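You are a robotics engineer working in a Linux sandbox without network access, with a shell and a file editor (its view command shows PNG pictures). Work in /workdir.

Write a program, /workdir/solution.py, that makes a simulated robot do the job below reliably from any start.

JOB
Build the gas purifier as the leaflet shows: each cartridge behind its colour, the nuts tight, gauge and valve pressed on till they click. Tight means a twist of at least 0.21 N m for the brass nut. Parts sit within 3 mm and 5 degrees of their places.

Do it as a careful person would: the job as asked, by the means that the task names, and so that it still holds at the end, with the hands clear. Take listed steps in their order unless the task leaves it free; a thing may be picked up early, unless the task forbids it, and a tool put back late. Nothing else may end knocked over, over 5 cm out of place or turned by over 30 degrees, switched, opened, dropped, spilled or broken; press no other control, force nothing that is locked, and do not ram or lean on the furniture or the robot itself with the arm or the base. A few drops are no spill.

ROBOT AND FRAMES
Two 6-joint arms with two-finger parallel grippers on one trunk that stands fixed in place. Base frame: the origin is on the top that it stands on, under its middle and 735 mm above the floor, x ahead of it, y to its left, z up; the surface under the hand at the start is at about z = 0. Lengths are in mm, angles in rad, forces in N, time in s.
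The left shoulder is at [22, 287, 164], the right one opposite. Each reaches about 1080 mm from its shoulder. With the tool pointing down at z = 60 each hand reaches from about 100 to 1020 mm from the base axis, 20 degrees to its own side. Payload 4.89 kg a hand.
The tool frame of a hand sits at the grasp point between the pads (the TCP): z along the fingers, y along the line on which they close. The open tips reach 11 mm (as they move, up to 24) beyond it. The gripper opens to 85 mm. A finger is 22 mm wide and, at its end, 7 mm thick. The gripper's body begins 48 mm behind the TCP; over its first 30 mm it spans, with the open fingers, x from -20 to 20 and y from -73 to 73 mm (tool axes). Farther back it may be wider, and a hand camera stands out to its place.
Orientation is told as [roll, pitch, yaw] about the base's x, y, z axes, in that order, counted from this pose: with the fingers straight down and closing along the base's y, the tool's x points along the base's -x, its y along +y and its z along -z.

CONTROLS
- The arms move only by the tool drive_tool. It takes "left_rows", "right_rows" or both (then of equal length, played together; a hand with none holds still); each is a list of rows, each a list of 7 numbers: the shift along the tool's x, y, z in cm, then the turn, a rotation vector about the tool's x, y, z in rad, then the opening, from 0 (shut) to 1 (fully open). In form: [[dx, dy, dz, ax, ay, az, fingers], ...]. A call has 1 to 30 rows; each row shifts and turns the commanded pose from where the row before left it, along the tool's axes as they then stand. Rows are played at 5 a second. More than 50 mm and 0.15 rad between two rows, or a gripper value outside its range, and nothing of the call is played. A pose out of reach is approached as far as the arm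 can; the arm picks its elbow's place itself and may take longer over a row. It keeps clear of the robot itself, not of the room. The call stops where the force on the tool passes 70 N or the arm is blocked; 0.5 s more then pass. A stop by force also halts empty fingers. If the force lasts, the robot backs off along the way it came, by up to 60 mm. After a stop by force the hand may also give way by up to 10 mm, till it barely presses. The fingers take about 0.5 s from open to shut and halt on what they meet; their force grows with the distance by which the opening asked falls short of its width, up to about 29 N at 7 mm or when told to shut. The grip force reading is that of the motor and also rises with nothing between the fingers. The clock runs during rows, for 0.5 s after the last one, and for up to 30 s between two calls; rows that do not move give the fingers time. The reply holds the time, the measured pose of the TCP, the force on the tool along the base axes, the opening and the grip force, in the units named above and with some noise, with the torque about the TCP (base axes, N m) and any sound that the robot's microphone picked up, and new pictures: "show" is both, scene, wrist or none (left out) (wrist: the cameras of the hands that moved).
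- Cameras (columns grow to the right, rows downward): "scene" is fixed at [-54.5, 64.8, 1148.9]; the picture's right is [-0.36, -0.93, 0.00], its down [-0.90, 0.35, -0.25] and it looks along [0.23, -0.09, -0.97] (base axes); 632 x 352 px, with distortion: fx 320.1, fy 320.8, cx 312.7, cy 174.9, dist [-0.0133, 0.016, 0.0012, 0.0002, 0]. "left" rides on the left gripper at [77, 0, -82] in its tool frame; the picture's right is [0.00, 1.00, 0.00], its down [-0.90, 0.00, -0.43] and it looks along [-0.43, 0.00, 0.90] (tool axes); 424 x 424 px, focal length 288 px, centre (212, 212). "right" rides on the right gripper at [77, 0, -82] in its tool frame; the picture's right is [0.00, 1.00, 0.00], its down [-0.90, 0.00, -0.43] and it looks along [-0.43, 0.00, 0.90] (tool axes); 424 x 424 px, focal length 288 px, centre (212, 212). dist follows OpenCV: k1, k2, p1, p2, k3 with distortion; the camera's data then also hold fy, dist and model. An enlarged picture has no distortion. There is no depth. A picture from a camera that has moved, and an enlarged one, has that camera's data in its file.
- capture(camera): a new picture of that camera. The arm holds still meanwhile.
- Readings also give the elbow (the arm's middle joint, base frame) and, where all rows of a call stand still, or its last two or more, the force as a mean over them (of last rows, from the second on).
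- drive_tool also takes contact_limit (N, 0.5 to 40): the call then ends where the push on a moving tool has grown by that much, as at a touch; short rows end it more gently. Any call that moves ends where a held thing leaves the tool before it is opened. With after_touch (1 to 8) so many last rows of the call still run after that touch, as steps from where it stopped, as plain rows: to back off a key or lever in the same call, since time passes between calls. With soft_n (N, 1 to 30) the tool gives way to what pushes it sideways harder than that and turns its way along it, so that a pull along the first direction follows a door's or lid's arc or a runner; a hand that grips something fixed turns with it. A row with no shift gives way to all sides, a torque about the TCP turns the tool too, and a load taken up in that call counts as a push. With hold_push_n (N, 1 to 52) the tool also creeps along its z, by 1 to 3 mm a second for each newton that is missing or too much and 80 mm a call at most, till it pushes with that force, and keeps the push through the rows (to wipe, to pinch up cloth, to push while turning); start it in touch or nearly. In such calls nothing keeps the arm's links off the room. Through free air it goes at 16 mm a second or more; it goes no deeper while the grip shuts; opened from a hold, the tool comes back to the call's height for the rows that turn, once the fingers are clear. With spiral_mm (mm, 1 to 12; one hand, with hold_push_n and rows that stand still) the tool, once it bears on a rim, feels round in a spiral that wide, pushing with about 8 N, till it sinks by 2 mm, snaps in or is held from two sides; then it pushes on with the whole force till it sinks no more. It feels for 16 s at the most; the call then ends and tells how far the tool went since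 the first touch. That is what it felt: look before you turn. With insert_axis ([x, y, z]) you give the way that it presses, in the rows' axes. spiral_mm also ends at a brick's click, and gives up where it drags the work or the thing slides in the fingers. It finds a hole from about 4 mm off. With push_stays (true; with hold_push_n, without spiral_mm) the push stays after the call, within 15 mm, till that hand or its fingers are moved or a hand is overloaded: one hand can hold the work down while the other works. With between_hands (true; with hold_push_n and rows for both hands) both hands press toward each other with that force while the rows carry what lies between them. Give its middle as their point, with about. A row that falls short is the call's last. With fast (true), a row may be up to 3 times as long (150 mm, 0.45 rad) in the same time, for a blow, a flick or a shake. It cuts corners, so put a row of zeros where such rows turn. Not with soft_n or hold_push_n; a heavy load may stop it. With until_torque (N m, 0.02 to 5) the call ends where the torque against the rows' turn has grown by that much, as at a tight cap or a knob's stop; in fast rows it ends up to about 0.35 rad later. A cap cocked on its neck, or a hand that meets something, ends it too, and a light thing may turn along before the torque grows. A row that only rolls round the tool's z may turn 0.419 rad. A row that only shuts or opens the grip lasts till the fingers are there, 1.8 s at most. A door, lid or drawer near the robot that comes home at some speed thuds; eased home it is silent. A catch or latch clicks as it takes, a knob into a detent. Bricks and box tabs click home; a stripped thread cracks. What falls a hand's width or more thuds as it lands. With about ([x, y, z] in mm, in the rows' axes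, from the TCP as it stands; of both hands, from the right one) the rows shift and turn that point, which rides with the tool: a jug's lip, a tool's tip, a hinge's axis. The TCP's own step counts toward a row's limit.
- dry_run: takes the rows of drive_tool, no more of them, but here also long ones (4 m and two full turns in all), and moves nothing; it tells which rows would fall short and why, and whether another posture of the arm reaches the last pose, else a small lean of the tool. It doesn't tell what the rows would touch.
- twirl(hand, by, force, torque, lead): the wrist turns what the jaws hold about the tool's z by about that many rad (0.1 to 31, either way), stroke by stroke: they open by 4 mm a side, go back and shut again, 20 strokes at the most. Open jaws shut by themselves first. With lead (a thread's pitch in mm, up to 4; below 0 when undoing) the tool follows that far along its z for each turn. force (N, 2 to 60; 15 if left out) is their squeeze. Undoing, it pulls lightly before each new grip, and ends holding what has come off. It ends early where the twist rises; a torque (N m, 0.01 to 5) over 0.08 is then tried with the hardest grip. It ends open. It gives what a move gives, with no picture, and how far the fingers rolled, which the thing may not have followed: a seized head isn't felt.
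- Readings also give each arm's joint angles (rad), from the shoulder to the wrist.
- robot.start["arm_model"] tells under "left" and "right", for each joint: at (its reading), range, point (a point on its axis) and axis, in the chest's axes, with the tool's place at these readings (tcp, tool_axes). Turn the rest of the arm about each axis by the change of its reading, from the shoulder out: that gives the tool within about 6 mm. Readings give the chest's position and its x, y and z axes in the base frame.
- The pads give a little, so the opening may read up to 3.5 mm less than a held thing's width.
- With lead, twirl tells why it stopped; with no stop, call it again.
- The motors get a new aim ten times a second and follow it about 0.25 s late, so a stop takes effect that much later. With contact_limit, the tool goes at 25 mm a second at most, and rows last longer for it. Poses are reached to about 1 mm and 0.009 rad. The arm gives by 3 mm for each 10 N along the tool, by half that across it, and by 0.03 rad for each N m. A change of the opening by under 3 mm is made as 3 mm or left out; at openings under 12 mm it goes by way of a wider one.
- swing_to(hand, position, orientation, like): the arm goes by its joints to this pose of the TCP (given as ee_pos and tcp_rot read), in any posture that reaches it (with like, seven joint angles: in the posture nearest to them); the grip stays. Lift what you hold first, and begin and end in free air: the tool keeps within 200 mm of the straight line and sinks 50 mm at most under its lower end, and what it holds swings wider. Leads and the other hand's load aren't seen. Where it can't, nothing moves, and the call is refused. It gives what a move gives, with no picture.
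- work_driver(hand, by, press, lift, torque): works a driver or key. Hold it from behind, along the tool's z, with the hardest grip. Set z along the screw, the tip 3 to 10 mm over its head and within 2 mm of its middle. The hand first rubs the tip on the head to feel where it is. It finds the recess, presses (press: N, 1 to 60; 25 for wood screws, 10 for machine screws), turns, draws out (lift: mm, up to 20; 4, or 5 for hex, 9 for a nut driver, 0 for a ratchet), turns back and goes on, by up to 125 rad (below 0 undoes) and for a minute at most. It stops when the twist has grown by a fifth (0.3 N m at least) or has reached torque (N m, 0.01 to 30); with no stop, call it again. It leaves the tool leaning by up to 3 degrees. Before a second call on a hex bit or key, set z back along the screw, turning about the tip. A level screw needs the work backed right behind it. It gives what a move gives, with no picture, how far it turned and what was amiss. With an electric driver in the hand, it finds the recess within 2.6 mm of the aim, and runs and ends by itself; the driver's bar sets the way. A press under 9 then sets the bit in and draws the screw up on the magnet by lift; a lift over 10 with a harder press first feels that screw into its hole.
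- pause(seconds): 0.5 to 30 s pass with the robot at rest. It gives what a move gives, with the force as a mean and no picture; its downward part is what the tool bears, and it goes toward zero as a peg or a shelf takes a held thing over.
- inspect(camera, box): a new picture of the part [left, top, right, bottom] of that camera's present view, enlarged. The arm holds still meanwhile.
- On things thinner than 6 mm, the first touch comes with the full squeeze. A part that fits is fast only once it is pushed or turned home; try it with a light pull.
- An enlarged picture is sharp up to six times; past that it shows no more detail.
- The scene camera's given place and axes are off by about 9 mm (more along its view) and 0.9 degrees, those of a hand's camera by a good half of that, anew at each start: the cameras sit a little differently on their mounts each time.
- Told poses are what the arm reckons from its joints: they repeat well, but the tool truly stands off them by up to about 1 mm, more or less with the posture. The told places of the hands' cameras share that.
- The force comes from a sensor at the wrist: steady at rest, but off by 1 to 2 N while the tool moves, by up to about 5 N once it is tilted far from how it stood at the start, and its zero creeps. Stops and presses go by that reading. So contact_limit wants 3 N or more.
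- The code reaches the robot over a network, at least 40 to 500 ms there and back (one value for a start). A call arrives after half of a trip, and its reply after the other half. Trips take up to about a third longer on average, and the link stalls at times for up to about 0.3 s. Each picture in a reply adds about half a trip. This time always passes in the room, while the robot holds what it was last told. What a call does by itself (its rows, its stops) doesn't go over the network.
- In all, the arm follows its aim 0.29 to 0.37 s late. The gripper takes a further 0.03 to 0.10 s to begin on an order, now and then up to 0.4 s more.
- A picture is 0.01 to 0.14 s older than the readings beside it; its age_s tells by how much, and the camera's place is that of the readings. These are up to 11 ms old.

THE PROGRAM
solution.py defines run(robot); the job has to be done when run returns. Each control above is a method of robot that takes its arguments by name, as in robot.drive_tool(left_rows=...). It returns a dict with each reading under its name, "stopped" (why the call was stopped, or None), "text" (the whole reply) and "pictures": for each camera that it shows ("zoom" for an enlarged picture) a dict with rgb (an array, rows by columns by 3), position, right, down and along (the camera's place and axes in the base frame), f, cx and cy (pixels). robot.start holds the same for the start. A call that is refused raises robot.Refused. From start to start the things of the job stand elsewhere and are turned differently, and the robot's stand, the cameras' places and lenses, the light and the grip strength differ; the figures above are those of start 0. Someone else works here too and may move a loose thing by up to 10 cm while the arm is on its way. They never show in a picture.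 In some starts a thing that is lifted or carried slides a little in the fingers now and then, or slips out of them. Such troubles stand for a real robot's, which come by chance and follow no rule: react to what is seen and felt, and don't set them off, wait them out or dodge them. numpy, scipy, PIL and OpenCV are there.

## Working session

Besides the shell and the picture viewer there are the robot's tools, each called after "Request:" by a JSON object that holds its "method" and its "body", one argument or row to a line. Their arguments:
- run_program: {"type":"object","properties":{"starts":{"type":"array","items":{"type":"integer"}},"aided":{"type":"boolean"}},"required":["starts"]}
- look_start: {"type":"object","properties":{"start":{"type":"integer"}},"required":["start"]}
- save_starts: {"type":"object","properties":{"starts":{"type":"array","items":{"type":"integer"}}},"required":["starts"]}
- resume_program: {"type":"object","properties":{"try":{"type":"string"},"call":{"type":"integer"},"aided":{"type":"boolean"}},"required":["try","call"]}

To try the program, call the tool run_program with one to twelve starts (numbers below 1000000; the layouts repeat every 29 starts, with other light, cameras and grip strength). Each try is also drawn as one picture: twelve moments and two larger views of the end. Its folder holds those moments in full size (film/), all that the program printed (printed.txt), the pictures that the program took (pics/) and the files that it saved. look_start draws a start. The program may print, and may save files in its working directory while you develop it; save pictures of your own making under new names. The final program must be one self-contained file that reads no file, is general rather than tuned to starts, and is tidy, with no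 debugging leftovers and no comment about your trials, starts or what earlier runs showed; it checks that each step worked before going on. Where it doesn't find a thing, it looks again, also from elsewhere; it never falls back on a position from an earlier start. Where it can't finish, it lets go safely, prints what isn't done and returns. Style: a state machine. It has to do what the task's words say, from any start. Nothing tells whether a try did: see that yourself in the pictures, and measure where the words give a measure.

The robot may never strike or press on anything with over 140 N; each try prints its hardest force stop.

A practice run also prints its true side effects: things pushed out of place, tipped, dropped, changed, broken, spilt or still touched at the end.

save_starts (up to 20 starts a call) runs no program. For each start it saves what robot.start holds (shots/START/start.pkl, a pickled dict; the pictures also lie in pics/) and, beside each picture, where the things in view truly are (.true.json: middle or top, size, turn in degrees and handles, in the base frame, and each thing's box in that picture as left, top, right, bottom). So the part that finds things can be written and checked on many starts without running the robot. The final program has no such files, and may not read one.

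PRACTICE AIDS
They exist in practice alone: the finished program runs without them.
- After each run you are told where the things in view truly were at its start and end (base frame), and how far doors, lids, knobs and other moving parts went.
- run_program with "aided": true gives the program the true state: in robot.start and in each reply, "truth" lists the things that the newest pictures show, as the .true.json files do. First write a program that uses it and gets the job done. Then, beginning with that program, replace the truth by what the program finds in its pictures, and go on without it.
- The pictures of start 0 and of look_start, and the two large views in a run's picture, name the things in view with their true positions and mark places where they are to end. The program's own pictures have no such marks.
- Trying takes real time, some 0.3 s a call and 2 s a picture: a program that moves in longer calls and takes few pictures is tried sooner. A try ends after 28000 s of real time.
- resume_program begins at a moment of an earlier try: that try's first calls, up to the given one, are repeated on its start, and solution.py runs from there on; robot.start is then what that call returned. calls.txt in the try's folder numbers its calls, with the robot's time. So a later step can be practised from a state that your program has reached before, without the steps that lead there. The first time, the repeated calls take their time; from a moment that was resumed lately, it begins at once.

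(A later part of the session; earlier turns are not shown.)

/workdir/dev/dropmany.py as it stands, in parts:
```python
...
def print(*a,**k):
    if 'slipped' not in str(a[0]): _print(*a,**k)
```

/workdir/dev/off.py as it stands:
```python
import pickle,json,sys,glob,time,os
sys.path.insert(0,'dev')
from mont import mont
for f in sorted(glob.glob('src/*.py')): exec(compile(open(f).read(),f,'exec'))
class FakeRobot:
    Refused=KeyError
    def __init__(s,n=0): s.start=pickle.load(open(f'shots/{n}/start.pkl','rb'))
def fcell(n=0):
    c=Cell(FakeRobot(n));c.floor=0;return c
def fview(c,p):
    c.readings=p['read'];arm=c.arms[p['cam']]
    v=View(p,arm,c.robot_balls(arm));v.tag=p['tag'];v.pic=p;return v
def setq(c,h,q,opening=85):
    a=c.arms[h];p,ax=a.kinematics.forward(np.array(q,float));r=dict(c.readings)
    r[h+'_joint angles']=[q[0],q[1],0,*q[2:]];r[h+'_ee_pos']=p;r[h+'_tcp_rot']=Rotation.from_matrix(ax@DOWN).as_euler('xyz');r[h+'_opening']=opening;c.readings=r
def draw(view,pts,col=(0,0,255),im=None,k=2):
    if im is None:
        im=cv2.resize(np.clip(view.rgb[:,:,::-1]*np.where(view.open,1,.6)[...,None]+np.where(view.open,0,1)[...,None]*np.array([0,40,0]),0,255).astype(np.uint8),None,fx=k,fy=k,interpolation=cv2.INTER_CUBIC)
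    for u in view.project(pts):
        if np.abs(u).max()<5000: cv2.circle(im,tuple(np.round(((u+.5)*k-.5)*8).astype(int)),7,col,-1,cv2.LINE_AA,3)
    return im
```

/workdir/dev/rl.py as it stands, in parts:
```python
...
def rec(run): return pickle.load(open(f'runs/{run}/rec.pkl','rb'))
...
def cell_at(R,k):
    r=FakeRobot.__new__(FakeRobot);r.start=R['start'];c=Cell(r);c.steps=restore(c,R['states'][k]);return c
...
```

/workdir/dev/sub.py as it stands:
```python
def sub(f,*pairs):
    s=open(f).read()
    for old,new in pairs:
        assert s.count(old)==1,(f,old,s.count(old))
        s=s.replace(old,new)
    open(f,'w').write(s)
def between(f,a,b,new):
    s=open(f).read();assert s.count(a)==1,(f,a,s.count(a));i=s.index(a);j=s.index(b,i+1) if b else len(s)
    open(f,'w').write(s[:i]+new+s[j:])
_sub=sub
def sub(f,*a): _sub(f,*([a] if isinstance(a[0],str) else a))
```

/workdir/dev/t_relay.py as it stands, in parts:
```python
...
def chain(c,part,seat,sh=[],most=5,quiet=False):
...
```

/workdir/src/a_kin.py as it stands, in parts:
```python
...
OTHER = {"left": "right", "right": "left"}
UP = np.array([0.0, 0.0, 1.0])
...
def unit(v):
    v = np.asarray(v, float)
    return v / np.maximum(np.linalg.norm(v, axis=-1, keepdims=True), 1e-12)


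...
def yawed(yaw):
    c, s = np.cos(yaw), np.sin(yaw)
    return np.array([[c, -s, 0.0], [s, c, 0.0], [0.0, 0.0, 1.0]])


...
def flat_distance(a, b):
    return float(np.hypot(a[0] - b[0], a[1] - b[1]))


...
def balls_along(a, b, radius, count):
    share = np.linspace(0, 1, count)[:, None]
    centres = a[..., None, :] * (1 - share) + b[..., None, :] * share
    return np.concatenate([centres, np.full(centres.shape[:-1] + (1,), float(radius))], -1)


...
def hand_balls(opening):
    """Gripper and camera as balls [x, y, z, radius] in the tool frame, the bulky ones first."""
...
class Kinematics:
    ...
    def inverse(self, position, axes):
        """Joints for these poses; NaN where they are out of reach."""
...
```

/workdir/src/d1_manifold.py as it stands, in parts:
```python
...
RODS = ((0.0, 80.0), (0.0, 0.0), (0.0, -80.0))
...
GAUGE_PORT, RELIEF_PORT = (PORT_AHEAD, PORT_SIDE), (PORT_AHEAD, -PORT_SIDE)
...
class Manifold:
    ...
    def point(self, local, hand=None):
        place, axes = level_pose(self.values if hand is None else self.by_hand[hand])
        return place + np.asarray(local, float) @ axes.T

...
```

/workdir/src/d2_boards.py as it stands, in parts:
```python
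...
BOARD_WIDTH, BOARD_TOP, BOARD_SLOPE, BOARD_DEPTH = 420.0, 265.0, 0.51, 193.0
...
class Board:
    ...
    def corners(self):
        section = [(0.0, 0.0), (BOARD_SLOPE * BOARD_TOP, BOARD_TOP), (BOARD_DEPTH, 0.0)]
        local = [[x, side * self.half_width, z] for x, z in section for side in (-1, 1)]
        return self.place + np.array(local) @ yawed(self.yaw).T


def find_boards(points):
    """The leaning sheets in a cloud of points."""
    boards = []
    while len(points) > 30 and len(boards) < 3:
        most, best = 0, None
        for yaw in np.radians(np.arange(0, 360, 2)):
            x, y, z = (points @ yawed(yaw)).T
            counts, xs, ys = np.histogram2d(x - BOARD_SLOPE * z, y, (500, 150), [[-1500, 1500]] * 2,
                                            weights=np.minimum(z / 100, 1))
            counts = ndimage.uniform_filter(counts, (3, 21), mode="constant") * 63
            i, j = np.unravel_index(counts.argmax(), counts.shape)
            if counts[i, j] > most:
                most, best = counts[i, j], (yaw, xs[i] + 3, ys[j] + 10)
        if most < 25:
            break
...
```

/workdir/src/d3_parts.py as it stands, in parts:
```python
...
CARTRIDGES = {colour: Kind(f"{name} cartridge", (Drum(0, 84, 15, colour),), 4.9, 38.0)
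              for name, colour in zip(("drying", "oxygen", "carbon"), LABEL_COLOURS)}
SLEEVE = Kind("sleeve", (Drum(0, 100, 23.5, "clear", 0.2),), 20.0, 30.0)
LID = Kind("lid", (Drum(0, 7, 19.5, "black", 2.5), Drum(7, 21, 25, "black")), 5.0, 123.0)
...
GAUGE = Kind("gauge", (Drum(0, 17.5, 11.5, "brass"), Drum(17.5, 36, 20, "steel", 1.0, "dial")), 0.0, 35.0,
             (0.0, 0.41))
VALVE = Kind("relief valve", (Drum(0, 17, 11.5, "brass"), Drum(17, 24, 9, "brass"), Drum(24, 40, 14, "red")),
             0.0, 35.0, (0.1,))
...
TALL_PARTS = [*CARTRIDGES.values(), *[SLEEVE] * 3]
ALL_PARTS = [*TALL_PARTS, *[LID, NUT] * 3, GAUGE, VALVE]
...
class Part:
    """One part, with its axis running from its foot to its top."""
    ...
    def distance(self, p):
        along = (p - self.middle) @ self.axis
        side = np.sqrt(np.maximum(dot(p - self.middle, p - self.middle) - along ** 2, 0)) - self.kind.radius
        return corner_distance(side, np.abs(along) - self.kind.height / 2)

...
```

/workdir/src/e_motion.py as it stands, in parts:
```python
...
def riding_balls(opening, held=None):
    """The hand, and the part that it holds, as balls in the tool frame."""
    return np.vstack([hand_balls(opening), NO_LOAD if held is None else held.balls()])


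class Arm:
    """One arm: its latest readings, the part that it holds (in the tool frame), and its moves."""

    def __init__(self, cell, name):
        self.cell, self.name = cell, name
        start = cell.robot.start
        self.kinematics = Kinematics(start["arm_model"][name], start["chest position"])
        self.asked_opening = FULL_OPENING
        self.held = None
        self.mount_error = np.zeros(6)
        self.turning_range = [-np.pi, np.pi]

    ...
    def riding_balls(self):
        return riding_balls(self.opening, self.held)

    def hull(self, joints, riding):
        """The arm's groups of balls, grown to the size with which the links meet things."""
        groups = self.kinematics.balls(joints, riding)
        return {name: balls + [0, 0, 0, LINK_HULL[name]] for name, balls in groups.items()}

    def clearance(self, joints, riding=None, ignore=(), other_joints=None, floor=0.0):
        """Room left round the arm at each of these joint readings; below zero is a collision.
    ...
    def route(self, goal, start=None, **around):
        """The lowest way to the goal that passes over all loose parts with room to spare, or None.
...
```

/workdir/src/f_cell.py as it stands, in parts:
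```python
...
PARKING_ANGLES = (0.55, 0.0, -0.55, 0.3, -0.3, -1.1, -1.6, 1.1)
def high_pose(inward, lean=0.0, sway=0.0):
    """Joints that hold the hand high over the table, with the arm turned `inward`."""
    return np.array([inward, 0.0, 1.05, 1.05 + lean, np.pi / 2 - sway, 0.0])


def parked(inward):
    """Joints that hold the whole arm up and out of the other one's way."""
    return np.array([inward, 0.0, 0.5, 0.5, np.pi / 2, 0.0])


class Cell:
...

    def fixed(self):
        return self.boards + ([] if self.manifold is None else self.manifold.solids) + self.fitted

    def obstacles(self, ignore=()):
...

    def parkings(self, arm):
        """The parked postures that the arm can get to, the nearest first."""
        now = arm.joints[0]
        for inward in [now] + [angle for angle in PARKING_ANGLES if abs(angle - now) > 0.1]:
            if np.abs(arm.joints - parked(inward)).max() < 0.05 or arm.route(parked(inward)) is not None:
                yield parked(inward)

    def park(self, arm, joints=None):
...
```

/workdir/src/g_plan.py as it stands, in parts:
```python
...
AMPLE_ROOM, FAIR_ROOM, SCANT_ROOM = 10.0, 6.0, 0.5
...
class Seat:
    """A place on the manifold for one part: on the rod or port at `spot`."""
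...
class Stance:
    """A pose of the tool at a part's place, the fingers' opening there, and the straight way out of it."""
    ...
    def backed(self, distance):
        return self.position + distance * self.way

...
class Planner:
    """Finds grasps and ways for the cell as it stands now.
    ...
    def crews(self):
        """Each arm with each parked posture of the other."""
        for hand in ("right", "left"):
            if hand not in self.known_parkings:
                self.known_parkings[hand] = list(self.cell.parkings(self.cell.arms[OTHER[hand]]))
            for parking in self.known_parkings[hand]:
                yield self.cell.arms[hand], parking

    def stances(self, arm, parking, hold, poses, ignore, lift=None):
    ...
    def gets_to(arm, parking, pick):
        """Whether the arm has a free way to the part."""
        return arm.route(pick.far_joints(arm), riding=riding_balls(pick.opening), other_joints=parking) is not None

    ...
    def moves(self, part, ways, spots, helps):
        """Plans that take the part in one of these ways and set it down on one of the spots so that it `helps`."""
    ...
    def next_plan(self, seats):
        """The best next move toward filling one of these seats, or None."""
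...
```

```bash
cd /workdir && cat > dev/t_leaf3.py <<'E'
exec(open('dev/rl.py').read())
R=rec('035_start23');c=cell_at(R,1);b=c.boards[0];F=yawed(b.yaw)
TT={}
for p in R['shots']:
    for t in p['truth'] or []:
        if 'centre' in t and t['size'][2]>60 and not any(k.name.split()[-1] in t['name'] for k in ALL_PARTS): TT[t['name']]=t
for t in TT.values(): print({k:v for k,v in t.items() if k!='box'})
c.loose=[p for p in c.loose if p.kind not in TALL_PARTS]
down=-unit(F@[BOARD_SLOPE,0,1]);normal=np.cross(down,F[:,1])
arm=c.arms['right'];other=c.arms['left']
poses=[]
for side,phi,s in product((-100,-50,0,50,100),(-.75,-.5,-.25,0,.25),(1,-1)):
    z=np.cos(phi)*down+np.sin(phi)*F[:,1];ax=np.column_stack([np.cross(s*normal,z),s*normal,z])
    p=b.place+F@[BOARD_SLOPE*BOARD_TOP,side,BOARD_TOP]+8*down
    q=arm.kinematics.inverse(np.array([p,p-45*down,p+30*UP]),ax)
    if not np.isnan(q).any(): poses.append((side,phi,s,q))
for j1 in (0.15,.3,.4,.5,.7):
  for j2 in (0,-.15,-.3,-.45):
    pk=parked(j1)+[0,j2,0,j2,0,0]
    r=[(int(min(arm.clearance(q,hand_balls(40),[b],pk,None).min(),(b.distance(arm.hull(q,hand_balls(40))['hand'][:,:4,:3])-hand_balls(40)[:4,3]).min()+10)),side,phi,s) for side,phi,s,q in poses]
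    print(j1,j2,'own',other.clearance(pk,other_joints=parked(-.55)).round(),sorted(r)[::-1][:4])
E
python3 dev/t_leaf3.py
```

```text
0.15 0 own [40.] [(-53, -100, -0.5, 1), (-53, -100, -0.5, -1), (-57, -50, -0.25, 1), (-57, -50, -0.25, -1)]
0.15 -0.15 own [40.] [(-25, -100, -0.5, 1), (-25, -100, -0.5, -1), (-27, 50, 0, 1), (-27, 50, 0, -1)]
0.15 -0.3 own [40.] [(5, 100, 0, 1), (5, 100, 0, -1), (3, -50, -0.5, 1), (3, -50, -0.5, -1)]
0.15 -0.45 own [40.] [(35, 50, -0.25, 1), (35, 50, -0.25, -1), (29, 0, -0.5, -1), (22, 100, -0.25, 1)]
0.3 0 own [40.] [(-34, -100, -0.5, 1), (-34, -100, -0.5, -1), (-40, -50, -0.25, 1), (-40, -50, -0.25, -1)]
0.3 -0.15 own [40.] [(-12, -100, -0.75, 1), (-13, 0, -0.25, 1), (-13, 0, -0.25, -1), (-15, -50, -0.5, 1)]
0.3 -0.3 own [40.] [(21, 100, 0, 1), (21, 100, 0, -1), (17, 50, -0.25, 1), (17, 50, -0.25, -1)]
0.3 -0.45 own [38.] [(39, 100, -0.25, 1), (39, 100, -0.25, -1), (37, 0, -0.5, -1), (36, 50, -0.5, -1)]
0.4 0 own [40.] [(-25, -100, -0.5, 1), (-25, -100, -0.5, -1), (-29, -100, -0.75, 1), (-39, -50, -0.25, 1)]
0.4 -0.15 own [40.] [(-2, -50, -0.5, 1), (-2, -50, -0.5, -1), (-10, 0, -0.25, 1), (-10, 0, -0.25, -1)]
0.4 -0.3 own [40.] [(28, 50, -0.25, 1), (28, 50, -0.25, -1), (24, 0, -0.5, -1), (21, 100, 0, 1)]
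0.4 -0.45 own [32.] [(40, 100, -0.25, 1), (40, 100, -0.25, -1), (39, 100, -0.5, -1), (39, 50, -0.5, -1)]
0.5 0 own [40.] [(-16, -100, -0.75, 1), (-25, -100, -0.5, 1), (-25, -100, -0.5, -1), (-32, -50, -0.5, 1)]
0.5 -0.15 own [40.] [(3, -50, -0.5, 1), (3, -50, -0.5, -1), (-2, 100, -0.75, 1), (-9, 0, -0.25, 1)]
0.5 -0.3 own [16.] [(35, 50, -0.25, 1), (35, 50, -0.25, -1), (34, 0, -0.5, -1), (21, 100, 0, 1)]
0.5 -0.45 own [-18.] [(40, 100, -0.25, 1), (40, 100, -0.25, -1), (39, 100, -0.5, -1), (39, 50, -0.5, -1)]
0.7 0 own [-70.] [(-10, -100, -0.75, 1), (-11, 100, -0.75, 1), (-16, -50, -0.75, 1), (-25, -100, -0.5, 1)]
0.7 -0.15 own [-70.] [(8, 0, -0.5, 1), (8, 0, -0.5, -1), (3, -50, -0.5, 1), (3, -50, -0.5, -1)]
0.7 -0.3 own [-97.] [(39, 100, -0.5, -1), (39, 50, -0.5, -1), (37, 0, -0.5, -1), (36, 100, -0.25, 1)]
0.7 -0.45 own [-125.] [(40, 100, -0.25, 1), (40, 100, -0.25, -1), (39, 100, -0.5, -1), (39, 50, -0.5, -1)]
```

```bash
cd /workdir && cp -r src /tmp/src_bak_4 && python3 - <<'E'
exec(open('dev/sub.py').read())
sub('src/d2_boards.py','''        return self.place + np.array(local) @ yawed(self.yaw).T

''','''        return self.place + np.array(local) @ yawed(self.yaw).T

    def balls(self):
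        """Its card and its base plate."""
        front, top, back = self.corners().reshape(3, 2, 3)
        lines = [*np.linspace(front, top, 9), *np.linspace(front, back, 6)[1:]]
        return np.vstack([balls_along(*line, 18.0, 13) for line in lines])

    def pinch(self, aside, slant, way):
        """A pose of the tool that holds the card by its faces at the top, `aside` of its middle and slanted along it."""
        frame = yawed(self.yaw)
        down = -unit(frame @ [BOARD_SLOPE, 0.0, 1.0])
        y, z = way * np.cross(down, frame[:, 1]), np.cos(slant) * down + np.sin(slant) * frame[:, 1]
        edge = self.place + frame @ [BOARD_SLOPE * BOARD_TOP, aside, BOARD_TOP]
        return edge + 8 * down, np.column_stack([np.cross(y, z), y, z])

''')
sub('src/e_motion.py',('''        self.held = None
        self.mount_error''','''        self.held, self.hoist = None, None
        self.mount_error'''),
('''    """One arm: its latest readings, the part that it holds (in the tool frame), and its moves."""''','''    """One arm: its latest readings, the part (in the tool frame) or the leaflet that it holds, and its moves."""'''),
('''        return riding_balls(self.opening, self.held)
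''','''        return riding_balls(self.opening, self.held or self.hoist)
'''),
('''    """The hand, and the part that it holds, as balls in the tool frame."""''','''    """The hand, and what it holds, as balls in the tool frame."""'''))
sub('src/f_cell.py',('''def parked(inward):
    """Joints that hold the whole arm up and out of the other one's way."""
    return np.array([inward, 0.0, 0.5, 0.5, np.pi / 2, 0.0])
''','''def parked(inward, lean=0.0):
    """Joints that hold the whole arm up and out of the other one's way."""
    return np.array([inward, lean, 0.5, 0.5 + lean, np.pi / 2, 0.0])
'''),
('''    def fixed(self):
        return self.boards + ([] if self.manifold is None else self.manifold.solids) + self.fitted
''','''    def free_arms(self):
        """The arms that hold no leaflet up, the right one first."""
        return [arm for arm in (self.arms["right"], self.arms["left"]) if arm.hoist is None]

    def standing_boards(self):
        return [board for board in self.boards if not any(a.hoist and a.hoist.board is board for a in self.arms.values())]

    def fixed(self):
        return self.standing_boards() + ([] if self.manifold is None else self.manifold.solids) + self.fitted
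'''),
('''    def parkings(self, arm):
        """The parked postures that the arm can get to, the nearest first."""
        now = arm.joints[0]
        for inward in [now] + [angle for angle in PARKING_ANGLES if abs(angle - now) > 0.1]:
            if np.abs(arm.joints - parked(inward)).max() < 0.05 or arm.route(parked(inward)) is not None:
                yield parked(inward)
''','''    def parkings(self, arm, lean=0.0):
        """The parked postures that the arm can get to, the nearest first."""
        now = arm.joints[0]
        if arm.hoist:
            yield arm.hoist.aloft
            return
        for joints in [parked(now, lean)] + [parked(angle, lean) for angle in PARKING_ANGLES if abs(angle - now) > 0.1]:
            if np.abs(arm.joints - joints).max() < 0.05 or arm.route(joints) is not None:
                yield joints
'''))
sub('src/g_plan.py',('''        for hand in ("right", "left"):
            if hand not in self.known_parkings:
                self.known_parkings[hand] = list(self.cell.parkings(self.cell.arms[OTHER[hand]]))
            for parking in self.known_parkings[hand]:
                yield self.cell.arms[hand], parking
''','''        for arm in self.cell.free_arms():
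            if arm not in self.known_parkings:
                self.known_parkings[arm] = list(self.cell.parkings(self.cell.arms[OTHER[arm.name]]))
            for parking in self.known_parkings[arm]:
                yield arm, parking
'''))
open('src/g_plan.py','a').write('''

# ---------------------------------------------------------------- a leaflet in the way

LEAN_BACK, PINCH_OPENING, OFF_TABLE, OFF_EDGE = -0.35, 45.0, 30.0, 45.0
PINCHES = list(product((0.0, 50.0, -50.0, 100.0, -100.0), (0.0, 0.25, -0.25, 0.5, -0.5), (1, -1)))


@dataclass(eq=False)
class Hoist:
    """How one arm holds a leaflet `aloft` while the other works; the other waits at `parking` as it goes up or down."""
    arm: Arm
    parking: np.ndarray
    board: Board
    pinch: Stance
    aloft: np.ndarray = None

    def balls(self):
        balls = self.board.balls()
        return np.column_stack([(balls[:, :3] - self.pinch.position) @ self.pinch.axes, balls[:, 3]])

    @property
    def raised(self):
        """The joints with which the leaflet hangs just over its place."""
        return self.arm.kinematics.inverse(self.pinch.position + OFF_TABLE * UP, self.pinch.axes)

    @contextmanager
    def supposed(self):
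        self.arm.hoist = self
        try:
            yield
        finally:
            self.arm.hoist = None


def pinches_on(board, arm, parking):
    """The stances in which the arm has room to take the leaflet by its top edge, the best first."""
    stances, hand = [], hand_balls(PINCH_OPENING)
    for aside, slant, way in PINCHES:
        position, axes = board.pinch(aside, slant, way)
        pinch = Stance(position, axes, PINCH_OPENING, -board.pinch(aside, 0.0, way)[1][:, 2], OFF_EDGE, OFF_EDGE)
        joints = arm.kinematics.inverse(np.array([position, pinch.backed(pinch.far), position + OFF_TABLE * UP]), axes)
        over_edge = (board.distance(position + hand[:4, :3] @ axes.T) - hand[:4, 3]).min()
        if not np.isnan(joints).any() and over_edge > FAIR_ROOM:
            pinch.room = min(arm.clearance(joints, hand, [board], parking).min(), 25.0) - 0.1 * abs(aside)
            stances.append(pinch)
    return sorted((pinch for pinch in stances if pinch.room > AMPLE_ROOM), key=lambda pinch: -pinch.room)


def hoists_of(cell, board, arm):
    """The ways for the arm to take the leaflet up level, and to hold it high and to its own side."""
    parkings = [parking for lean in (0.0, LEAN_BACK) for parking in cell.parkings(cell.arms[OTHER[arm.name]], lean)]
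    for parking in parkings:
        for pinch in pinches_on(board, arm, parking)[:4]:
            for inward in (-0.55, 0.0) if Planner.gets_to(arm, parking, pinch) else ():
                hoist = Hoist(arm, parking, board, pinch)
                _, lift, bend, fold, sway, roll = hoist.raised
                hoist.aloft = np.append(high_pose(inward, fold - lift - bend)[:4], [sway, roll])
                with hoist.supposed():
                    legs = arm.route(hoist.aloft, hoist.raised, other_joints=parking)
                if legs is not None:
                    yield hoist


def plan_hoist(cell, seats):
    """A way to hold a leaflet up after which the other arm can get on with these seats, or None."""
    for board, arm in product(cell.boards, cell.free_arms()):
        for hoist in islice(hoists_of(cell, board, arm), 2):
            with hoist.supposed():
                if Planner(cell, []).next_plan(seats):
                    return hoist
    return None
''')
E
cat > dev/t_leaf4.py <<'E'
exec(open('dev/t_relay.py').read().split("if sys.argv[0]")[0])
R=rec('035_start23');c=cell_at(R,1);m=c.manifold
c.loose=[p for p in c.loose if p.kind not in TALL_PARTS]
c.fitted=[Part(k,m.point([*r,k.seat]),UP) for r in RODS for k in (SLEEVE,CARTRIDGES['blue'])]
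setq(c,'left',parked(.3));setq(c,'right',parked(.6))
seats=[Seat(LID,r) for r in RODS];t=time.time()
p=Planner(c,[]).next_plan(seats);print(p and (p.arm.name,p.part.foot,p.room,p.seat),time.time()-t)
l=min(c.loose,key=lambda q:flat_distance(q.foot,(578,412)));c.loose.remove(l);c.fitted.append(Part(LID,m.point([*RODS[0],123]),UP));seats=seats[1:]
p=Planner(c,[]).next_plan(seats);print(p and (p.arm.name,p.part.foot,p.room,p.seat),time.time()-t)
for h in islice(hoists_of(c,c.boards[0],c.arms['right']),4):
    with h.supposed():
        legs=h.arm.route(h.aloft,h.raised,other_joints=h.parking);Q=np.vstack(legs)
        print(h.parking.round(2),h.pinch.position.round(),h.pinch.room,h.aloft.round(2),[len(l) for l in legs],h.arm.clearance(Q,other_joints=h.parking)[::3].round(),time.time()-t)
h=plan_hoist(c,seats);print(h and (h.arm.name,h.aloft),time.time()-t)
if h:
    h.arm.hoist=h;setq(c,'right',h.aloft,3);setq(c,'left',h.parking)
    for part in list(c.loose):
        if part.kind is LID: s=Seat(LID,RODS[1])
        else: s=Seat(part.kind,{GAUGE:GAUGE_PORT,VALVE:RELIEF_PORT}.get(part.kind,RODS[0]))
        print(part.kind.name,part.foot.round(),chain(c,part,s))
E
python3 dev/t_leaf4.py
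```

```text
('right', array([576.5 , 410.75,   0.  ]), np.float64(14.389101988389513), Seat(kind=Kind(name='lid', drums=(Drum(low=0, high=7, radius=19.5, colour='black', bevel=2.5, face=''), Drum(low=7, high=21, radius=25, colour='black', bevel=1.0, face='')), bore=5.0, seat=123.0, pitches=(0.0,)), spot=(0.0, 80.0), done=False)) 1.977973461151123
None 13.721275091171265
[ 0.3  -0.35  0.5   0.15  1.57  0.  ] [213. 312. 258.] 20.0 [-0.55  0.    1.05  1.1   2.1   0.35] [3, 24, 72] [26. 23. 13. 26. 35. 40. 40. 40. 40. 40. 40. 40. 40. 40. 40. 40. 40. 40.
 38. 35. 32. 29. 29. 30. 30. 31. 31. 32. 33. 35. 36. 37. 39.] 15.407950639724731
[ 0.3  -0.35  0.5   0.15  1.57  0.  ] [213. 312. 258.] 20.0 [0.   0.   1.05 1.1  2.1  0.35] [3, 24, 58] [26. 19. 40. 29. 33. 40. 40. 40. 40. 40. 40. 40. 40. 40. 40. 40. 40. 40.
 40. 40. 40. 37. 33. 32. 33. 34. 36. 38. 40.] 15.9889395236969
[ 0.3  -0.35  0.5   0.15  1.57  0.  ] [213. 312. 258.] 20.0 [-0.55  0.    1.05  1.1   2.1  -2.79] [27, 83] [21. 34. 24. 23. 15. 10. 27. 40. 40. 40. 40. 40. 40. 40. 13. 14. 15. 18.
 20. 22. 25. 27. 29. 31. 33. 35. 37. 38. 39. 40. 40. 40. 40. 40. 40. 40.
 40.] 16.596876859664917
[ 0.3  -0.35  0.5   0.15  1.57  0.  ] [213. 312. 258.] 20.0 [ 0.    0.    1.05  1.1   2.1  -2.79] [3, 23, 49] [26. 17. 23. 14. 40. 40. 40. 40. 40. 40. 40. 40. 40. 40. 40. 40. 40. 40.
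 40. 40. 40. 40. 40. 40. 40.] 17.019057750701904
('right', array([-0.55      ,  0.        ,  1.05      ,  1.10214578,  2.09780308,
        0.3482573 ])) 18.524646997451782
brass nut [663. 201.   0.] (['fit r28 0s'], True)
lid [905. 406.   0.] (['fit r33 0s'], True)
lid [580. 579.   0.] (['fit r33 0s'], True)
brass nut [751. 197.   0.] (['fit r33 0s'], True)
brass nut [847. 313.   0.] (['fit r33 0s'], True)
gauge [624. 354.   0.] (['fit r16 0s'], True)
relief valve [694. 470.  12.] (['l r33 [700.0, 460.0] z1.0 0s', 'fit r20 0s'], True)
```

```bash
cd /workdir && wc -l src/*.py && cat src/h_job.py
```

```text
   195 src/a_kin.py
   113 src/b_space.py
   289 src/c_view.py
   169 src/d1_manifold.py
   110 src/d2_boards.py
   199 src/d3_parts.py
   289 src/d4_finding.py
   267 src/e_motion.py
   209 src/f_cell.py
   427 src/g_plan.py
   490 src/h_job.py
  2757 total


# ---------------------------------------------------------------- the job

FIRST_LOOKS = ((-0.1, 0.0), (-0.6, 0.0), (-0.6, 0.5))
OVERVIEWS = {"right": ((0.0, -0.55), (0.0, -0.1), (0.6, -0.1), (0.6, -0.6), (1.15, -0.6), (1.15, -0.2), (-0.6, -0.6)),
             "left": ((0.5, -0.6), (0.5, -0.1), (0.0, -0.1), (0.0, -0.55), (-0.7, -0.6))}
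CALIBRATION_VIEWS = 8
CLOSE_RANGE, CALIBRATION_RANGE, SEARCH_RANGE, FAR_RANGE = (190.0, 300.0), (250.0, 370.0), (260.0, 420.0), (400.0, 900.0)
MOST_SEARCHES, MOST_PLANS, MOST_TROUBLES = 28, 60, 25
FEEL_BEYOND, LIGHT_PULL, PRESS_FORCES = 14.0, 4.0, (24.0, 32.0, 40.0)
THREAD_PITCH, THREAD_START, TIGHT_TORQUE = 1.25, 151.5, 0.3
STARTING_PUSH, STARTING_TURN = 6.0, 2.0
SEAT_TOLERANCE, MOST_SWING = 2.5, 0.06


class State(Enum):
    SURVEY = auto()
    CALIBRATE = auto()
    CHOOSE = auto()
    SEARCH = auto()
    SCAN = auto()
    EXAMINE = auto()
    APPROACH = auto()
    GRASP = auto()
    CARRY = auto()
    SET_DOWN = auto()
    ALIGN = auto()
    LOWER = auto()
    THREAD = auto()
    TIGHTEN = auto()
    PRESS = auto()
    RELEASE = auto()
    VERIFY = auto()
    RECOVER = auto()
    WITHDRAW = auto()
    DONE = auto()


class Job:
    """The state machine: each state is a method of its name that gives the next state."""

    def __init__(self, robot):
        self.cell = Cell(robot)
        self.steps = None
        self.plan, self.thorough, self.plans_made, self.troubles = None, False, 0, 0
        self.shunned, self.views = [], []
        self.searched, self.guesses, self.dismissed = [], [], []
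        self.searches_left = MOST_SEARCHES
        self.grip, self.fastened = None, False

    def run(self):
        state = State.SURVEY
        while state is not State.DONE:
            try:
                state = getattr(self, state.name.lower())()
            except Trouble as trouble:
                print(f"{state.name.lower()}: {trouble}")
                self.troubles += 1
                if self.plan and state is not State.CARRY:
                    self.shun(self.plan.pick if state in (State.APPROACH, State.GRASP) else self.plan.place)
                state = State.RECOVER if self.troubles < MOST_TROUBLES + 5 else State.WITHDRAW

    # -- getting to know the cell

    def survey(self):
        """Looks over the table from high up. The arms turn only after a first look for tall things."""
        cell, self.views = self.cell, []
        for arm in cell.arms.values():
            inward = next((angle for angle in arm.joints[0] - np.arange(0, 1, 0.05)
                           if arm.clearance(high_pose(angle))[0] > 0), arm.joints[0])
            for lean, sway in FIRST_LOOKS:
                if arm.route(high_pose(inward, lean, sway)) is not None:
                    arm.travel(high_pose(inward, lean, sway))
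                    self.views.append(cell.look(arm))
            cell.park(arm)
        self.take_stock(TALL_PARTS)
        for hand, poses in OVERVIEWS.items():
            for pose in poses + cell.random.normal(0, 0.15 * min(self.troubles, 1), np.shape(poses)):
                if cell.reach(cell.arms[hand], high_pose(*pose)):
                    self.views.append(cell.look(cell.arms[hand]))
            self.take_stock(TALL_PARTS if hand == "right" else ALL_PARTS)
        if cell.manifold is None:
            raise Trouble("the manifold is not to be seen")
        cell.floor = 0.0
        cell.widen_work_area([part.middle for part in cell.loose] + list(cell.manifold.envelope().corners()))
        cell.map_bare_table(self.views)
        return State.CHOOSE

    def take_stock(self, kinds):
        """Finds the manifold, the leaflets and these kinds of part in the views so far."""
        cell = self.cell
        values, share = max(map(spot_manifold, self.views), key=lambda spotted: spotted[1], default=(None, 0.0))
        if share > 0.5:
            cell.manifold = Manifold(values)
            for view in self.views:
                cell.manifold.add_view(view)
            cell.manifold.calibrate(cell.arms)
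            for view in self.views:
                view.refresh()
        points = raised_points(self.views)
        if cell.manifold is not None:
            points = points[cell.manifold.envelope().distance(points) > 20]
        cell.boards = find_boards(points)
        cell.loose = sight_parts(self.views, kinds, [], cell.fixed())

    def calibrate(self):
        """Measures the manifold and both cameras from close views, and reads the colour labels."""
        cell, manifold = self.cell, self.cell.manifold
        middle, front = manifold.point([-20, 0, 55]), -heading(manifold.yaw)
        for arm in cell.arms.values():
            views = []
            for _ in range(CALIBRATION_VIEWS):
                if cell.go_to_see(arm, middle, CALIBRATION_RANGE, views):
                    views.append(cell.look(arm, manifold.envelope().corners()))
                    manifold.add_view(views[-1])
        manifold.calibrate(cell.arms)
        for hand in ("right", "right", "left", "left", "right"):
            arm, views = cell.arms[hand], [view for view, _ in manifold.views]
            if manifold.read_labels() is None and cell.go_to_see(arm, middle, SEARCH_RANGE, views, front):
                manifold.add_view(cell.look(arm, manifold.envelope().corners()))
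        colours = manifold.read_labels()
        manifold.views.clear()
        if colours is None:
            self.troubles += MOST_TROUBLES // 3
            raise Trouble("the colour labels cannot be read")
        self.steps = [[Seat(CARTRIDGES[colour], rod) for colour, rod in zip(colours, RODS)],
                      *([Seat(kind, rod) for rod in RODS] for kind in (SLEEVE, LID, NUT)),
                      [Seat(VALVE, RELIEF_PORT), Seat(GAUGE, GAUGE_PORT)]]
        return State.CHOOSE

    def search(self):
        """Looks for the missing parts from one more place."""
        cell, target = self.cell, self.search_target()
        self.searched.append(target)
        self.searches_left -= 1
        view = self.look_at(target, SEARCH_RANGE, self.views)
        dismissed, grid = self.passed_over(), WIDE_GRID if len(self.searched) > 4 else WORK_GRID
        self.guesses = cell.sight_missing([view], dismissed, grid, GOOD_LIKENESS) if view else []
        if self.views and not self.guesses and len(self.searched) > 1:
            self.guesses = cell.sight_missing(self.views, dismissed, grid, FAINT_LIKENESS)
        return State.EXAMINE if self.guesses else State.CHOOSE

    def scan(self):
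        """Looks from three sides whether a missing part is on the block or leans against it."""
        cell, views, middle = self.cell, [], self.cell.manifold.point([-25, 0, BLOCK_TOP])
        self.searched.append(middle)
        for _ in range(3):
            self.look_at(middle, SEARCH_RANGE, views)
        self.views += views
        others = cell.boards + cell.fitted + cell.loose + self.passed_over()
        self.guesses = [guess for kind in dict.fromkeys(cell.missing() if views else ())
                        for guess in sight_perched(views, kind, cell.manifold, others)]
        return State.EXAMINE if self.guesses else State.CHOOSE

    def passed_over(self):
        """The likenesses that lately proved to be no part."""
        return [guess for guess, search in self.dismissed if search > len(self.searched) - 8]

    def examine(self):
        """Looks closely, from two or three sides, whether a likeness is the missing part and how it rests."""
        cell, guess, views, part = self.cell, self.guesses.pop(0), [], None
        extent = Post(guess.middle, np.hypot(guess.kind.radius, guess.kind.height / 2), guess.corners()[:, 2].max())
        others = cell.fixed() + cell.loose
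        self.dismissed.append((guess, len(self.searched)))
        with cell.supposing(None, guess):
            while not part and len(views) < 3 and self.look_at(guess.middle, CLOSE_RANGE, views, extent.corners()):
                part = identify(views, guess, others) if guess.on_table and len(views) > 1 else None
        if not part and len(views) > 1 and cell.manifold.envelope().distance(guess.middle) < extent.radius + 25:
            part = identify_perched(views, guess, others)
        if part:
            self.dismissed.pop()
            cell.add_found(part)
            self.guesses = [guess for guess in self.guesses if guess.kind in cell.missing()]
        return State.EXAMINE if self.guesses else State.CHOOSE

    def search_target(self):
        """Where a lost part was last seen, or else the nearest place that has been seen least."""
        cell = self.cell
        if cell.lost and len(self.searched) < 2:
            return at_height(cell.lost[-1].middle, 25.0)
        spots = WIDE_GRID[25::8, ::8] + 25 * UP
        seen = np.zeros(spots.shape[:2])
        for view in self.views:
            sharpness = np.minimum(400 / np.linalg.norm(spots - view.place, axis=-1), 1.0) ** 2
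            seen += sharpness * view.sample(view.without(cell.fixed() + cell.loose), view.project(spots))
        centre = cell.lost[-1].middle if cell.lost else cell.manifold.point([0, 0, 0])
        cost = seen + np.linalg.norm(spots - centre, axis=-1) / 200
        for target in self.searched:
            cost += 3 * (np.linalg.norm(spots - target, axis=-1) < 90)
        bases = [Post(arm.kinematics.foot, 80.0, 100.0) for arm in cell.arms.values()]
        cost[np.min([thing.distance(spots) for thing in cell.fixed() + cell.loose + MAST + bases], 0) < 12] = np.inf
        return spots[np.unravel_index(cost.argmin(), cost.shape)]

    def look_at(self, target, distances, views, points=None):
        """Adds to the views one of the target from a new side, and gives it; None if neither hand gets a sight."""
        for span, hand in product((distances, FAR_RANGE), ("right", "left")):
            arm = self.cell.arms[hand]
            if self.cell.go_to_see(arm, target, span, views):
                views.append(self.cell.look(arm, points))
                return views[-1]
        return None

    # -- deciding

    def choose(self):
        """Finds what is missing first; then plans the next move of the leaflet's first open step."""
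        cell, self.plan = self.cell, None
        if self.troubles >= MOST_TROUBLES or self.plans_made >= MOST_PLANS:
            return State.WITHDRAW
        if cell.missing() and self.searches_left > 0:
            return State.SCAN if len(self.searched) % 10 == 2 else State.SEARCH
        if self.steps is None:
            return State.CALIBRATE
        if not cell.missing():
            self.searched, self.dismissed, self.views, self.searches_left = [], [], [], MOST_SEARCHES
        seats = next(filter(None, ([seat for seat in step if not seat.done] for step in self.steps)), [])
        self.plan, self.thorough = Planner(cell, self.shunned).next_plan(seats), False
        if self.plan is None or self.plan.room < FAIR_ROOM:
            plan = Planner(cell, self.shunned, thorough=True).next_plan(seats)
            if plan and (self.plan is None or plan.room > self.plan.room):
                self.plan, self.thorough = plan, True
        self.plans_made += 1
        return State.APPROACH if self.plan else State.WITHDRAW

    # -- taking a part

    def approach(self):
        """Goes over the part, and looks from two heights whether it and its neighbours are still there."""
        cell, plan, arm = self.cell, self.plan, self.plan.arm
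        taken = max(either_end(plan.part), key=lambda part: part.axis @ plan.pick.axes @ plan.hold.axis)
        plan.part.foot, plan.part.axis = taken.foot, taken.axis
        cell.park(cell.arms[OTHER[arm.name]], plan.parking)
        arm.set_opening(plan.pick.opening)
        arm.travel(plan.pick.far_joints(arm))
        known, view = len(cell.loose), cell.look(arm)
        cell.recheck(view)
        if len(cell.loose) == known and self.follow_part(view, 16):
            arm.go(plan.pick.backed(plan.pick.clear), plan.pick.axes)
            if self.follow_part(cell.look(arm, plan.part.corners()), 6):
                return State.GRASP
            arm.go(plan.pick.backed(plan.pick.far))
        if len(cell.loose) < known:
            self.views, self.searches_left = [], self.searches_left + 2
        return State.CHOOSE

    def follow_part(self, view, within):
        """Moves the grasp to where the view shows the part; False if a new plan is needed."""
        cell, plan, part = self.cell, self.plan, self.plan.part
        found = measure_resting(view, part, cell.fixed() + cell.loose, within)
        if found is None:
            self.shun(plan.pick)
            cell.lose(part)
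            if sum(flat_distance(position, plan.pick.position) < 25 for _, position, _ in self.shunned) > 4:
                cell.look_alikes.append(part)
            return False
        before, part.foot, part.axis = part.axis, found.foot, found.axis
        axes = turn_between(before * [1, 1, 0], part.axis * [1, 1, 0]) @ plan.pick.axes
        same_rest = before @ part.axis > 0.3 and abs(before[2] - part.axis[2]) < 0.05
        pick = Planner(cell, [], self.thorough).pick_anew(plan, axes) if same_rest else None
        if pick is None or pick.room < min(plan.pick.room - 2, FAIR_ROOM):
            return False
        plan.pick = pick
        return True

    def shun(self, stance):
        self.shunned.append((self.plan.arm.name, stance.position, stance.axes))

    def grasp(self):
        """Takes the part and lifts it."""
        plan = self.plan
        self.take(plan.part, plan.pick, plan.pick.position)
        self.cell.loose.remove(plan.part)
        plan.arm.go(plan.pick.backed(plan.pick.far))
        return State.CARRY

    def take(self, part, stance, position):
        """Comes down round the part, shuts the fingers, and notes how it shows between them."""
        arm, self.fastened = self.plan.arm, False
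        arm.settle(position + stance.clear * stance.way, stance.axes)
        if arm.feel(-stance.way, stance.clear, 0.0, 3.0) and np.linalg.norm(arm.position - position) > 2:
            raise Trouble(f"the hand met something on its way to the {part.kind.name}")
        arm.settle(position, stance.axes)
        hold = part.into(arm.position, arm.axes)
        arm.set_opening(0)
        if not arm.grips(part.kind):
            raise Trouble(f"the fingers did not shut on the {part.kind.name}")
        arm.held = Part(hold.kind, hold.foot * [1, 0, 1], unit(hold.axis * [1, 0, 1]))
        self.grip = Grip(self.cell.look(arm, arm.carried().corners()), arm.held)

    def check_grip(self):
        """Looks whether the part has moved between the pads; False if that cannot be told."""
        arm = self.plan.arm
        seen = self.grip.measure(self.cell.look(arm, self.grip.held.out_of(arm.position, arm.axes).corners()))
        arm.held = seen or arm.held
        return seen is not None

    def carry(self):
        """Takes the part over its place. One that has shifted too much to be fitted is taken back."""
        plan, arm = self.plan, self.plan.arm
        arm.travel(plan.place.far_joints(arm))
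        seen = self.check_grip()
        if not seen:
            self.shun(plan.place)
        if plan.seat and not (seen and np.linalg.norm(arm.held.axis - plan.hold.axis) < MOST_SWING):
            raise Trouble(f"the {plan.part.kind.name} has shifted in the fingers")
        return State.ALIGN if plan.seat else State.SET_DOWN

    # -- putting a part in its place

    def set_down(self):
        """Lowers the part until the table bears it, and lets go."""
        arm, place, outcome = self.plan.arm, self.plan.place, self.plan.outcome
        axes = turn_between(place.axes @ arm.held.axis, outcome.axis) @ place.axes
        arm.go(outcome.foot - axes @ arm.held.foot + 30 * place.way, axes)
        if not arm.feel(-place.way, 30.0, FEEL_BEYOND):
            raise Trouble(f"the {outcome.kind.name} did not come to rest on the table")
        self.cell.loose.append(Part.resting(outcome.kind, arm.carried().middle, outcome.axis).settled())
        self.let_go(place)
        return State.CHOOSE

    def let_go(self, stance):
        arm = self.plan.arm
        arm.held = None
        arm.set_opening(stance.opening)
        self.draw_back(stance)

    def draw_back(self, stance):
        arm = self.plan.arm
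        arm.go(arm.position + max((stance.backed(stance.far) - arm.position) @ stance.way, 0.0) * stance.way)

    def seat_point(self, height):
        return self.cell.manifold.point([*self.plan.seat.spot, height], self.plan.arm.name)

    def align(self):
        """Holds the part upright just over its rod or port."""
        plan, arm = self.plan, self.plan.arm
        axes = turn_between(plan.place.axes @ arm.held.axis, UP) @ plan.place.axes
        entry = self.seat_point(self.cell.manifold.pins[plan.seat.spot].top + 4)
        arm.settle(entry - axes @ arm.held.foot, axes, arm.held.foot)
        return State.LOWER

    def lower(self):
        """Lowers the part until it bears; where that is on an edge, feels round for the way in."""
        arm, kind = self.plan.arm, self.plan.seat.kind
        deepest, highest = {NUT: (NUT.seat, THREAD_START + 1.8), GAUGE: (GAUGE.seat, PORT_TOP - 5),
                            VALVE: (VALVE.seat, PORT_TOP - 5)}.get(kind, (kind.seat, kind.seat + SEAT_TOLERANCE))
        for spiral in (3.0, 5.0, None):
            if not arm.feel(-UP, arm.carried().foot[2] - deepest, FEEL_BEYOND):
                break
            self.check_grip()
            if min(arm.carried().foot[2], self.grip.held.out_of(arm.position, arm.axes).foot[2]) < highest:
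                return {NUT: State.THREAD, GAUGE: State.PRESS, VALVE: State.PRESS}.get(kind, State.RELEASE)
            if spiral:
                arm.push(9.0, spiral_mm=spiral, insert_axis=(-UP @ arm.axes).tolist())
                arm.go(arm.position + 2 * UP)
                highest = max(highest, kind.seat + 2 * SEAT_TOLERANCE)
        raise Trouble(f"the {kind.name} does not go down on its place")

    def thread(self):
        """Starts the nut under a light push, and keeps hold of it until a light pull shows that it has caught."""
        arm = self.plan.arm
        for _ in range(2):
            arm.push(STARTING_PUSH)
            ahead = arm.free_roll(STARTING_TURN)
            back = arm.free_roll(ahead - STARTING_TURN)
            for angle in filter(None, (back, ahead - back)):
                arm.roll(angle, hold_push_n=STARTING_PUSH)
            if self.holds_fast():
                return State.TIGHTEN
        raise Trouble("the nut does not catch the thread")

    def tighten(self):
        """Screws the nut down, setting the hand back on the rod's line between calls."""
        arm, hold = self.plan.arm, self.plan.hold
        height, arm.held = THREAD_START - 0.4, None
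        for turns in (0.5, 2.5, 2.5, 1.5, 1.5, 1.5, 1.5):
            reply = self.cell.call("twirl", hand=arm.name, by=2 * np.pi * turns, lead=THREAD_PITCH,
                                   torque=TIGHT_TORQUE)
            arm.asked_opening = arm.opening
            self.fastened = "torque asked" in (reply["stopped"] or "")
            if self.fastened:
                return State.RELEASE
            if "nothing" in (reply["stopped"] or ""):
                break
            height = max(height - abs(reply["fingers rolled"]) / (2 * np.pi) * THREAD_PITCH, NUT.seat + 1)
            arm.settle(self.seat_point(height + hold.foot[2]), turn_between(arm.axes[:, 2], -UP) @ arm.axes)
        raise Trouble("the nut does not come tight")

    def press(self):
        """Presses the gauge or valve on until it clicks, and tries it with a light pull."""
        arm = self.plan.arm
        for force in PRESS_FORCES:
            clicked = "snap" in arm.push(force)["text"]
            home = arm.carried().foot[2] < arm.held.kind.seat + SEAT_TOLERANCE
            self.fastened = (clicked or home) and self.holds_fast()
            if self.fastened:
                return State.RELEASE
        raise Trouble(f"the {arm.held.kind.name} does not click on")

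    def holds_fast(self):
        """Whether the part in the hand stands a light pull."""
        arm = self.plan.arm
        for _ in range(14):
            arm.go(arm.position + 1.0 * UP)
            if arm.reading("force")[2] < -LIGHT_PULL:
                arm.go(arm.position - 1.5 * UP)
                return True
        return False

    def release(self):
        self.let_go(self.plan.place)
        return State.VERIFY

    def verify(self):
        """Checks in pictures that the part sits on its place. One that sits high or loose is taken again."""
        cell, plan, arm, kind = self.cell, self.plan, self.plan.arm, self.plan.seat.kind
        part, seen, self.views = Part(kind, self.seat_point(kind.seat), UP), None, []
        with cell.supposing(None, Part(kind, part.at(8.0), UP)):
            for again in range(3):
                if again and not cell.go_to_see(arm, part.at(kind.height), CLOSE_RANGE, self.views):
                    break
                self.views.append(cell.look(arm, part.corners()))
                seen = measure_seated(self.views[-1], part, cell.loose[:-1] + cell.boards) or seen
                if seen and abs(seen.foot[2] - part.foot[2]) < SEAT_TOLERANCE:
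                    break
            if seen:
                arm.travel(plan.place.far_joints(arm))
        if seen is None:
            cell.lose(Part.resting(kind, part.foot, UP))
            return State.CHOOSE
        rise = seen.foot[2] - part.foot[2]
        if rise < SEAT_TOLERANCE + 1.5 if self.fastened else rise < SEAT_TOLERANCE and kind not in FASTENERS:
            plan.seat.done = True
            cell.fitted.append(part)
            self.searches_left += 2
            return State.CHOOSE
        self.troubles += 1
        if self.troubles >= MOST_TROUBLES:
            return State.WITHDRAW
        self.take(seen, plan.place, plan.place.position + rise * UP)
        return State.LOWER

    # -- setbacks and the end

    def recover(self):
        """Backs the hand away. A part still in it goes back on the table; any other is sought anew."""
        cell, plan = self.cell, self.plan
        if plan is None:
            return State.CHOOSE if cell.surroundings else State.SURVEY
        arm, kind = plan.arm, plan.part.kind
        gaps = [flat_distance(stance.position, arm.position) for stance in (plan.pick, plan.place)]
        stance = (plan.pick, plan.place)[int(np.argmin(gaps))] if min(gaps) < 60 else None
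        taken = plan.part not in cell.loose and kind in cell.missing()
        on_seat = taken and plan.seat and gaps[1] < 25
        if arm.held and arm.grips(kind):
            if stance:
                self.draw_back(stance)
            self.plan = Planner(cell, self.shunned).put_back(plan)
            return State.CARRY if self.plan else State.WITHDRAW
        if on_seat:
            return State.RELEASE
        if taken:
            cell.lose(Part.resting(kind, arm.position, UP))
            self.views, self.searches_left = [], self.searches_left + 2
        arm.held = None
        arm.set_opening(plan.pick.opening)
        if stance:
            self.draw_back(stance)
        return State.CHOOSE

    def withdraw(self):
        """Leaves the hands empty and high over the work, and tells what is not done."""
        for arm in self.cell.arms.values():
            try:
                if arm.held:
                    arm.feel(-UP, arm.carried().corners()[:, 2].min(), FEEL_BEYOND)
                    arm.held = None
                    arm.set_opening(arm.opening + AMPLE_SLACK)
                self.cell.park(arm)
            except Trouble as trouble:
                print(trouble)
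        left = ["all of it"] if self.steps is None else [seat.kind.name for step in self.steps for seat in step
                                                         if not seat.done]
        print(f"Not done: {', '.join(left)}." if left else "The purifier is built.")
        return State.DONE


def run(robot):
    Job(robot).run()
```

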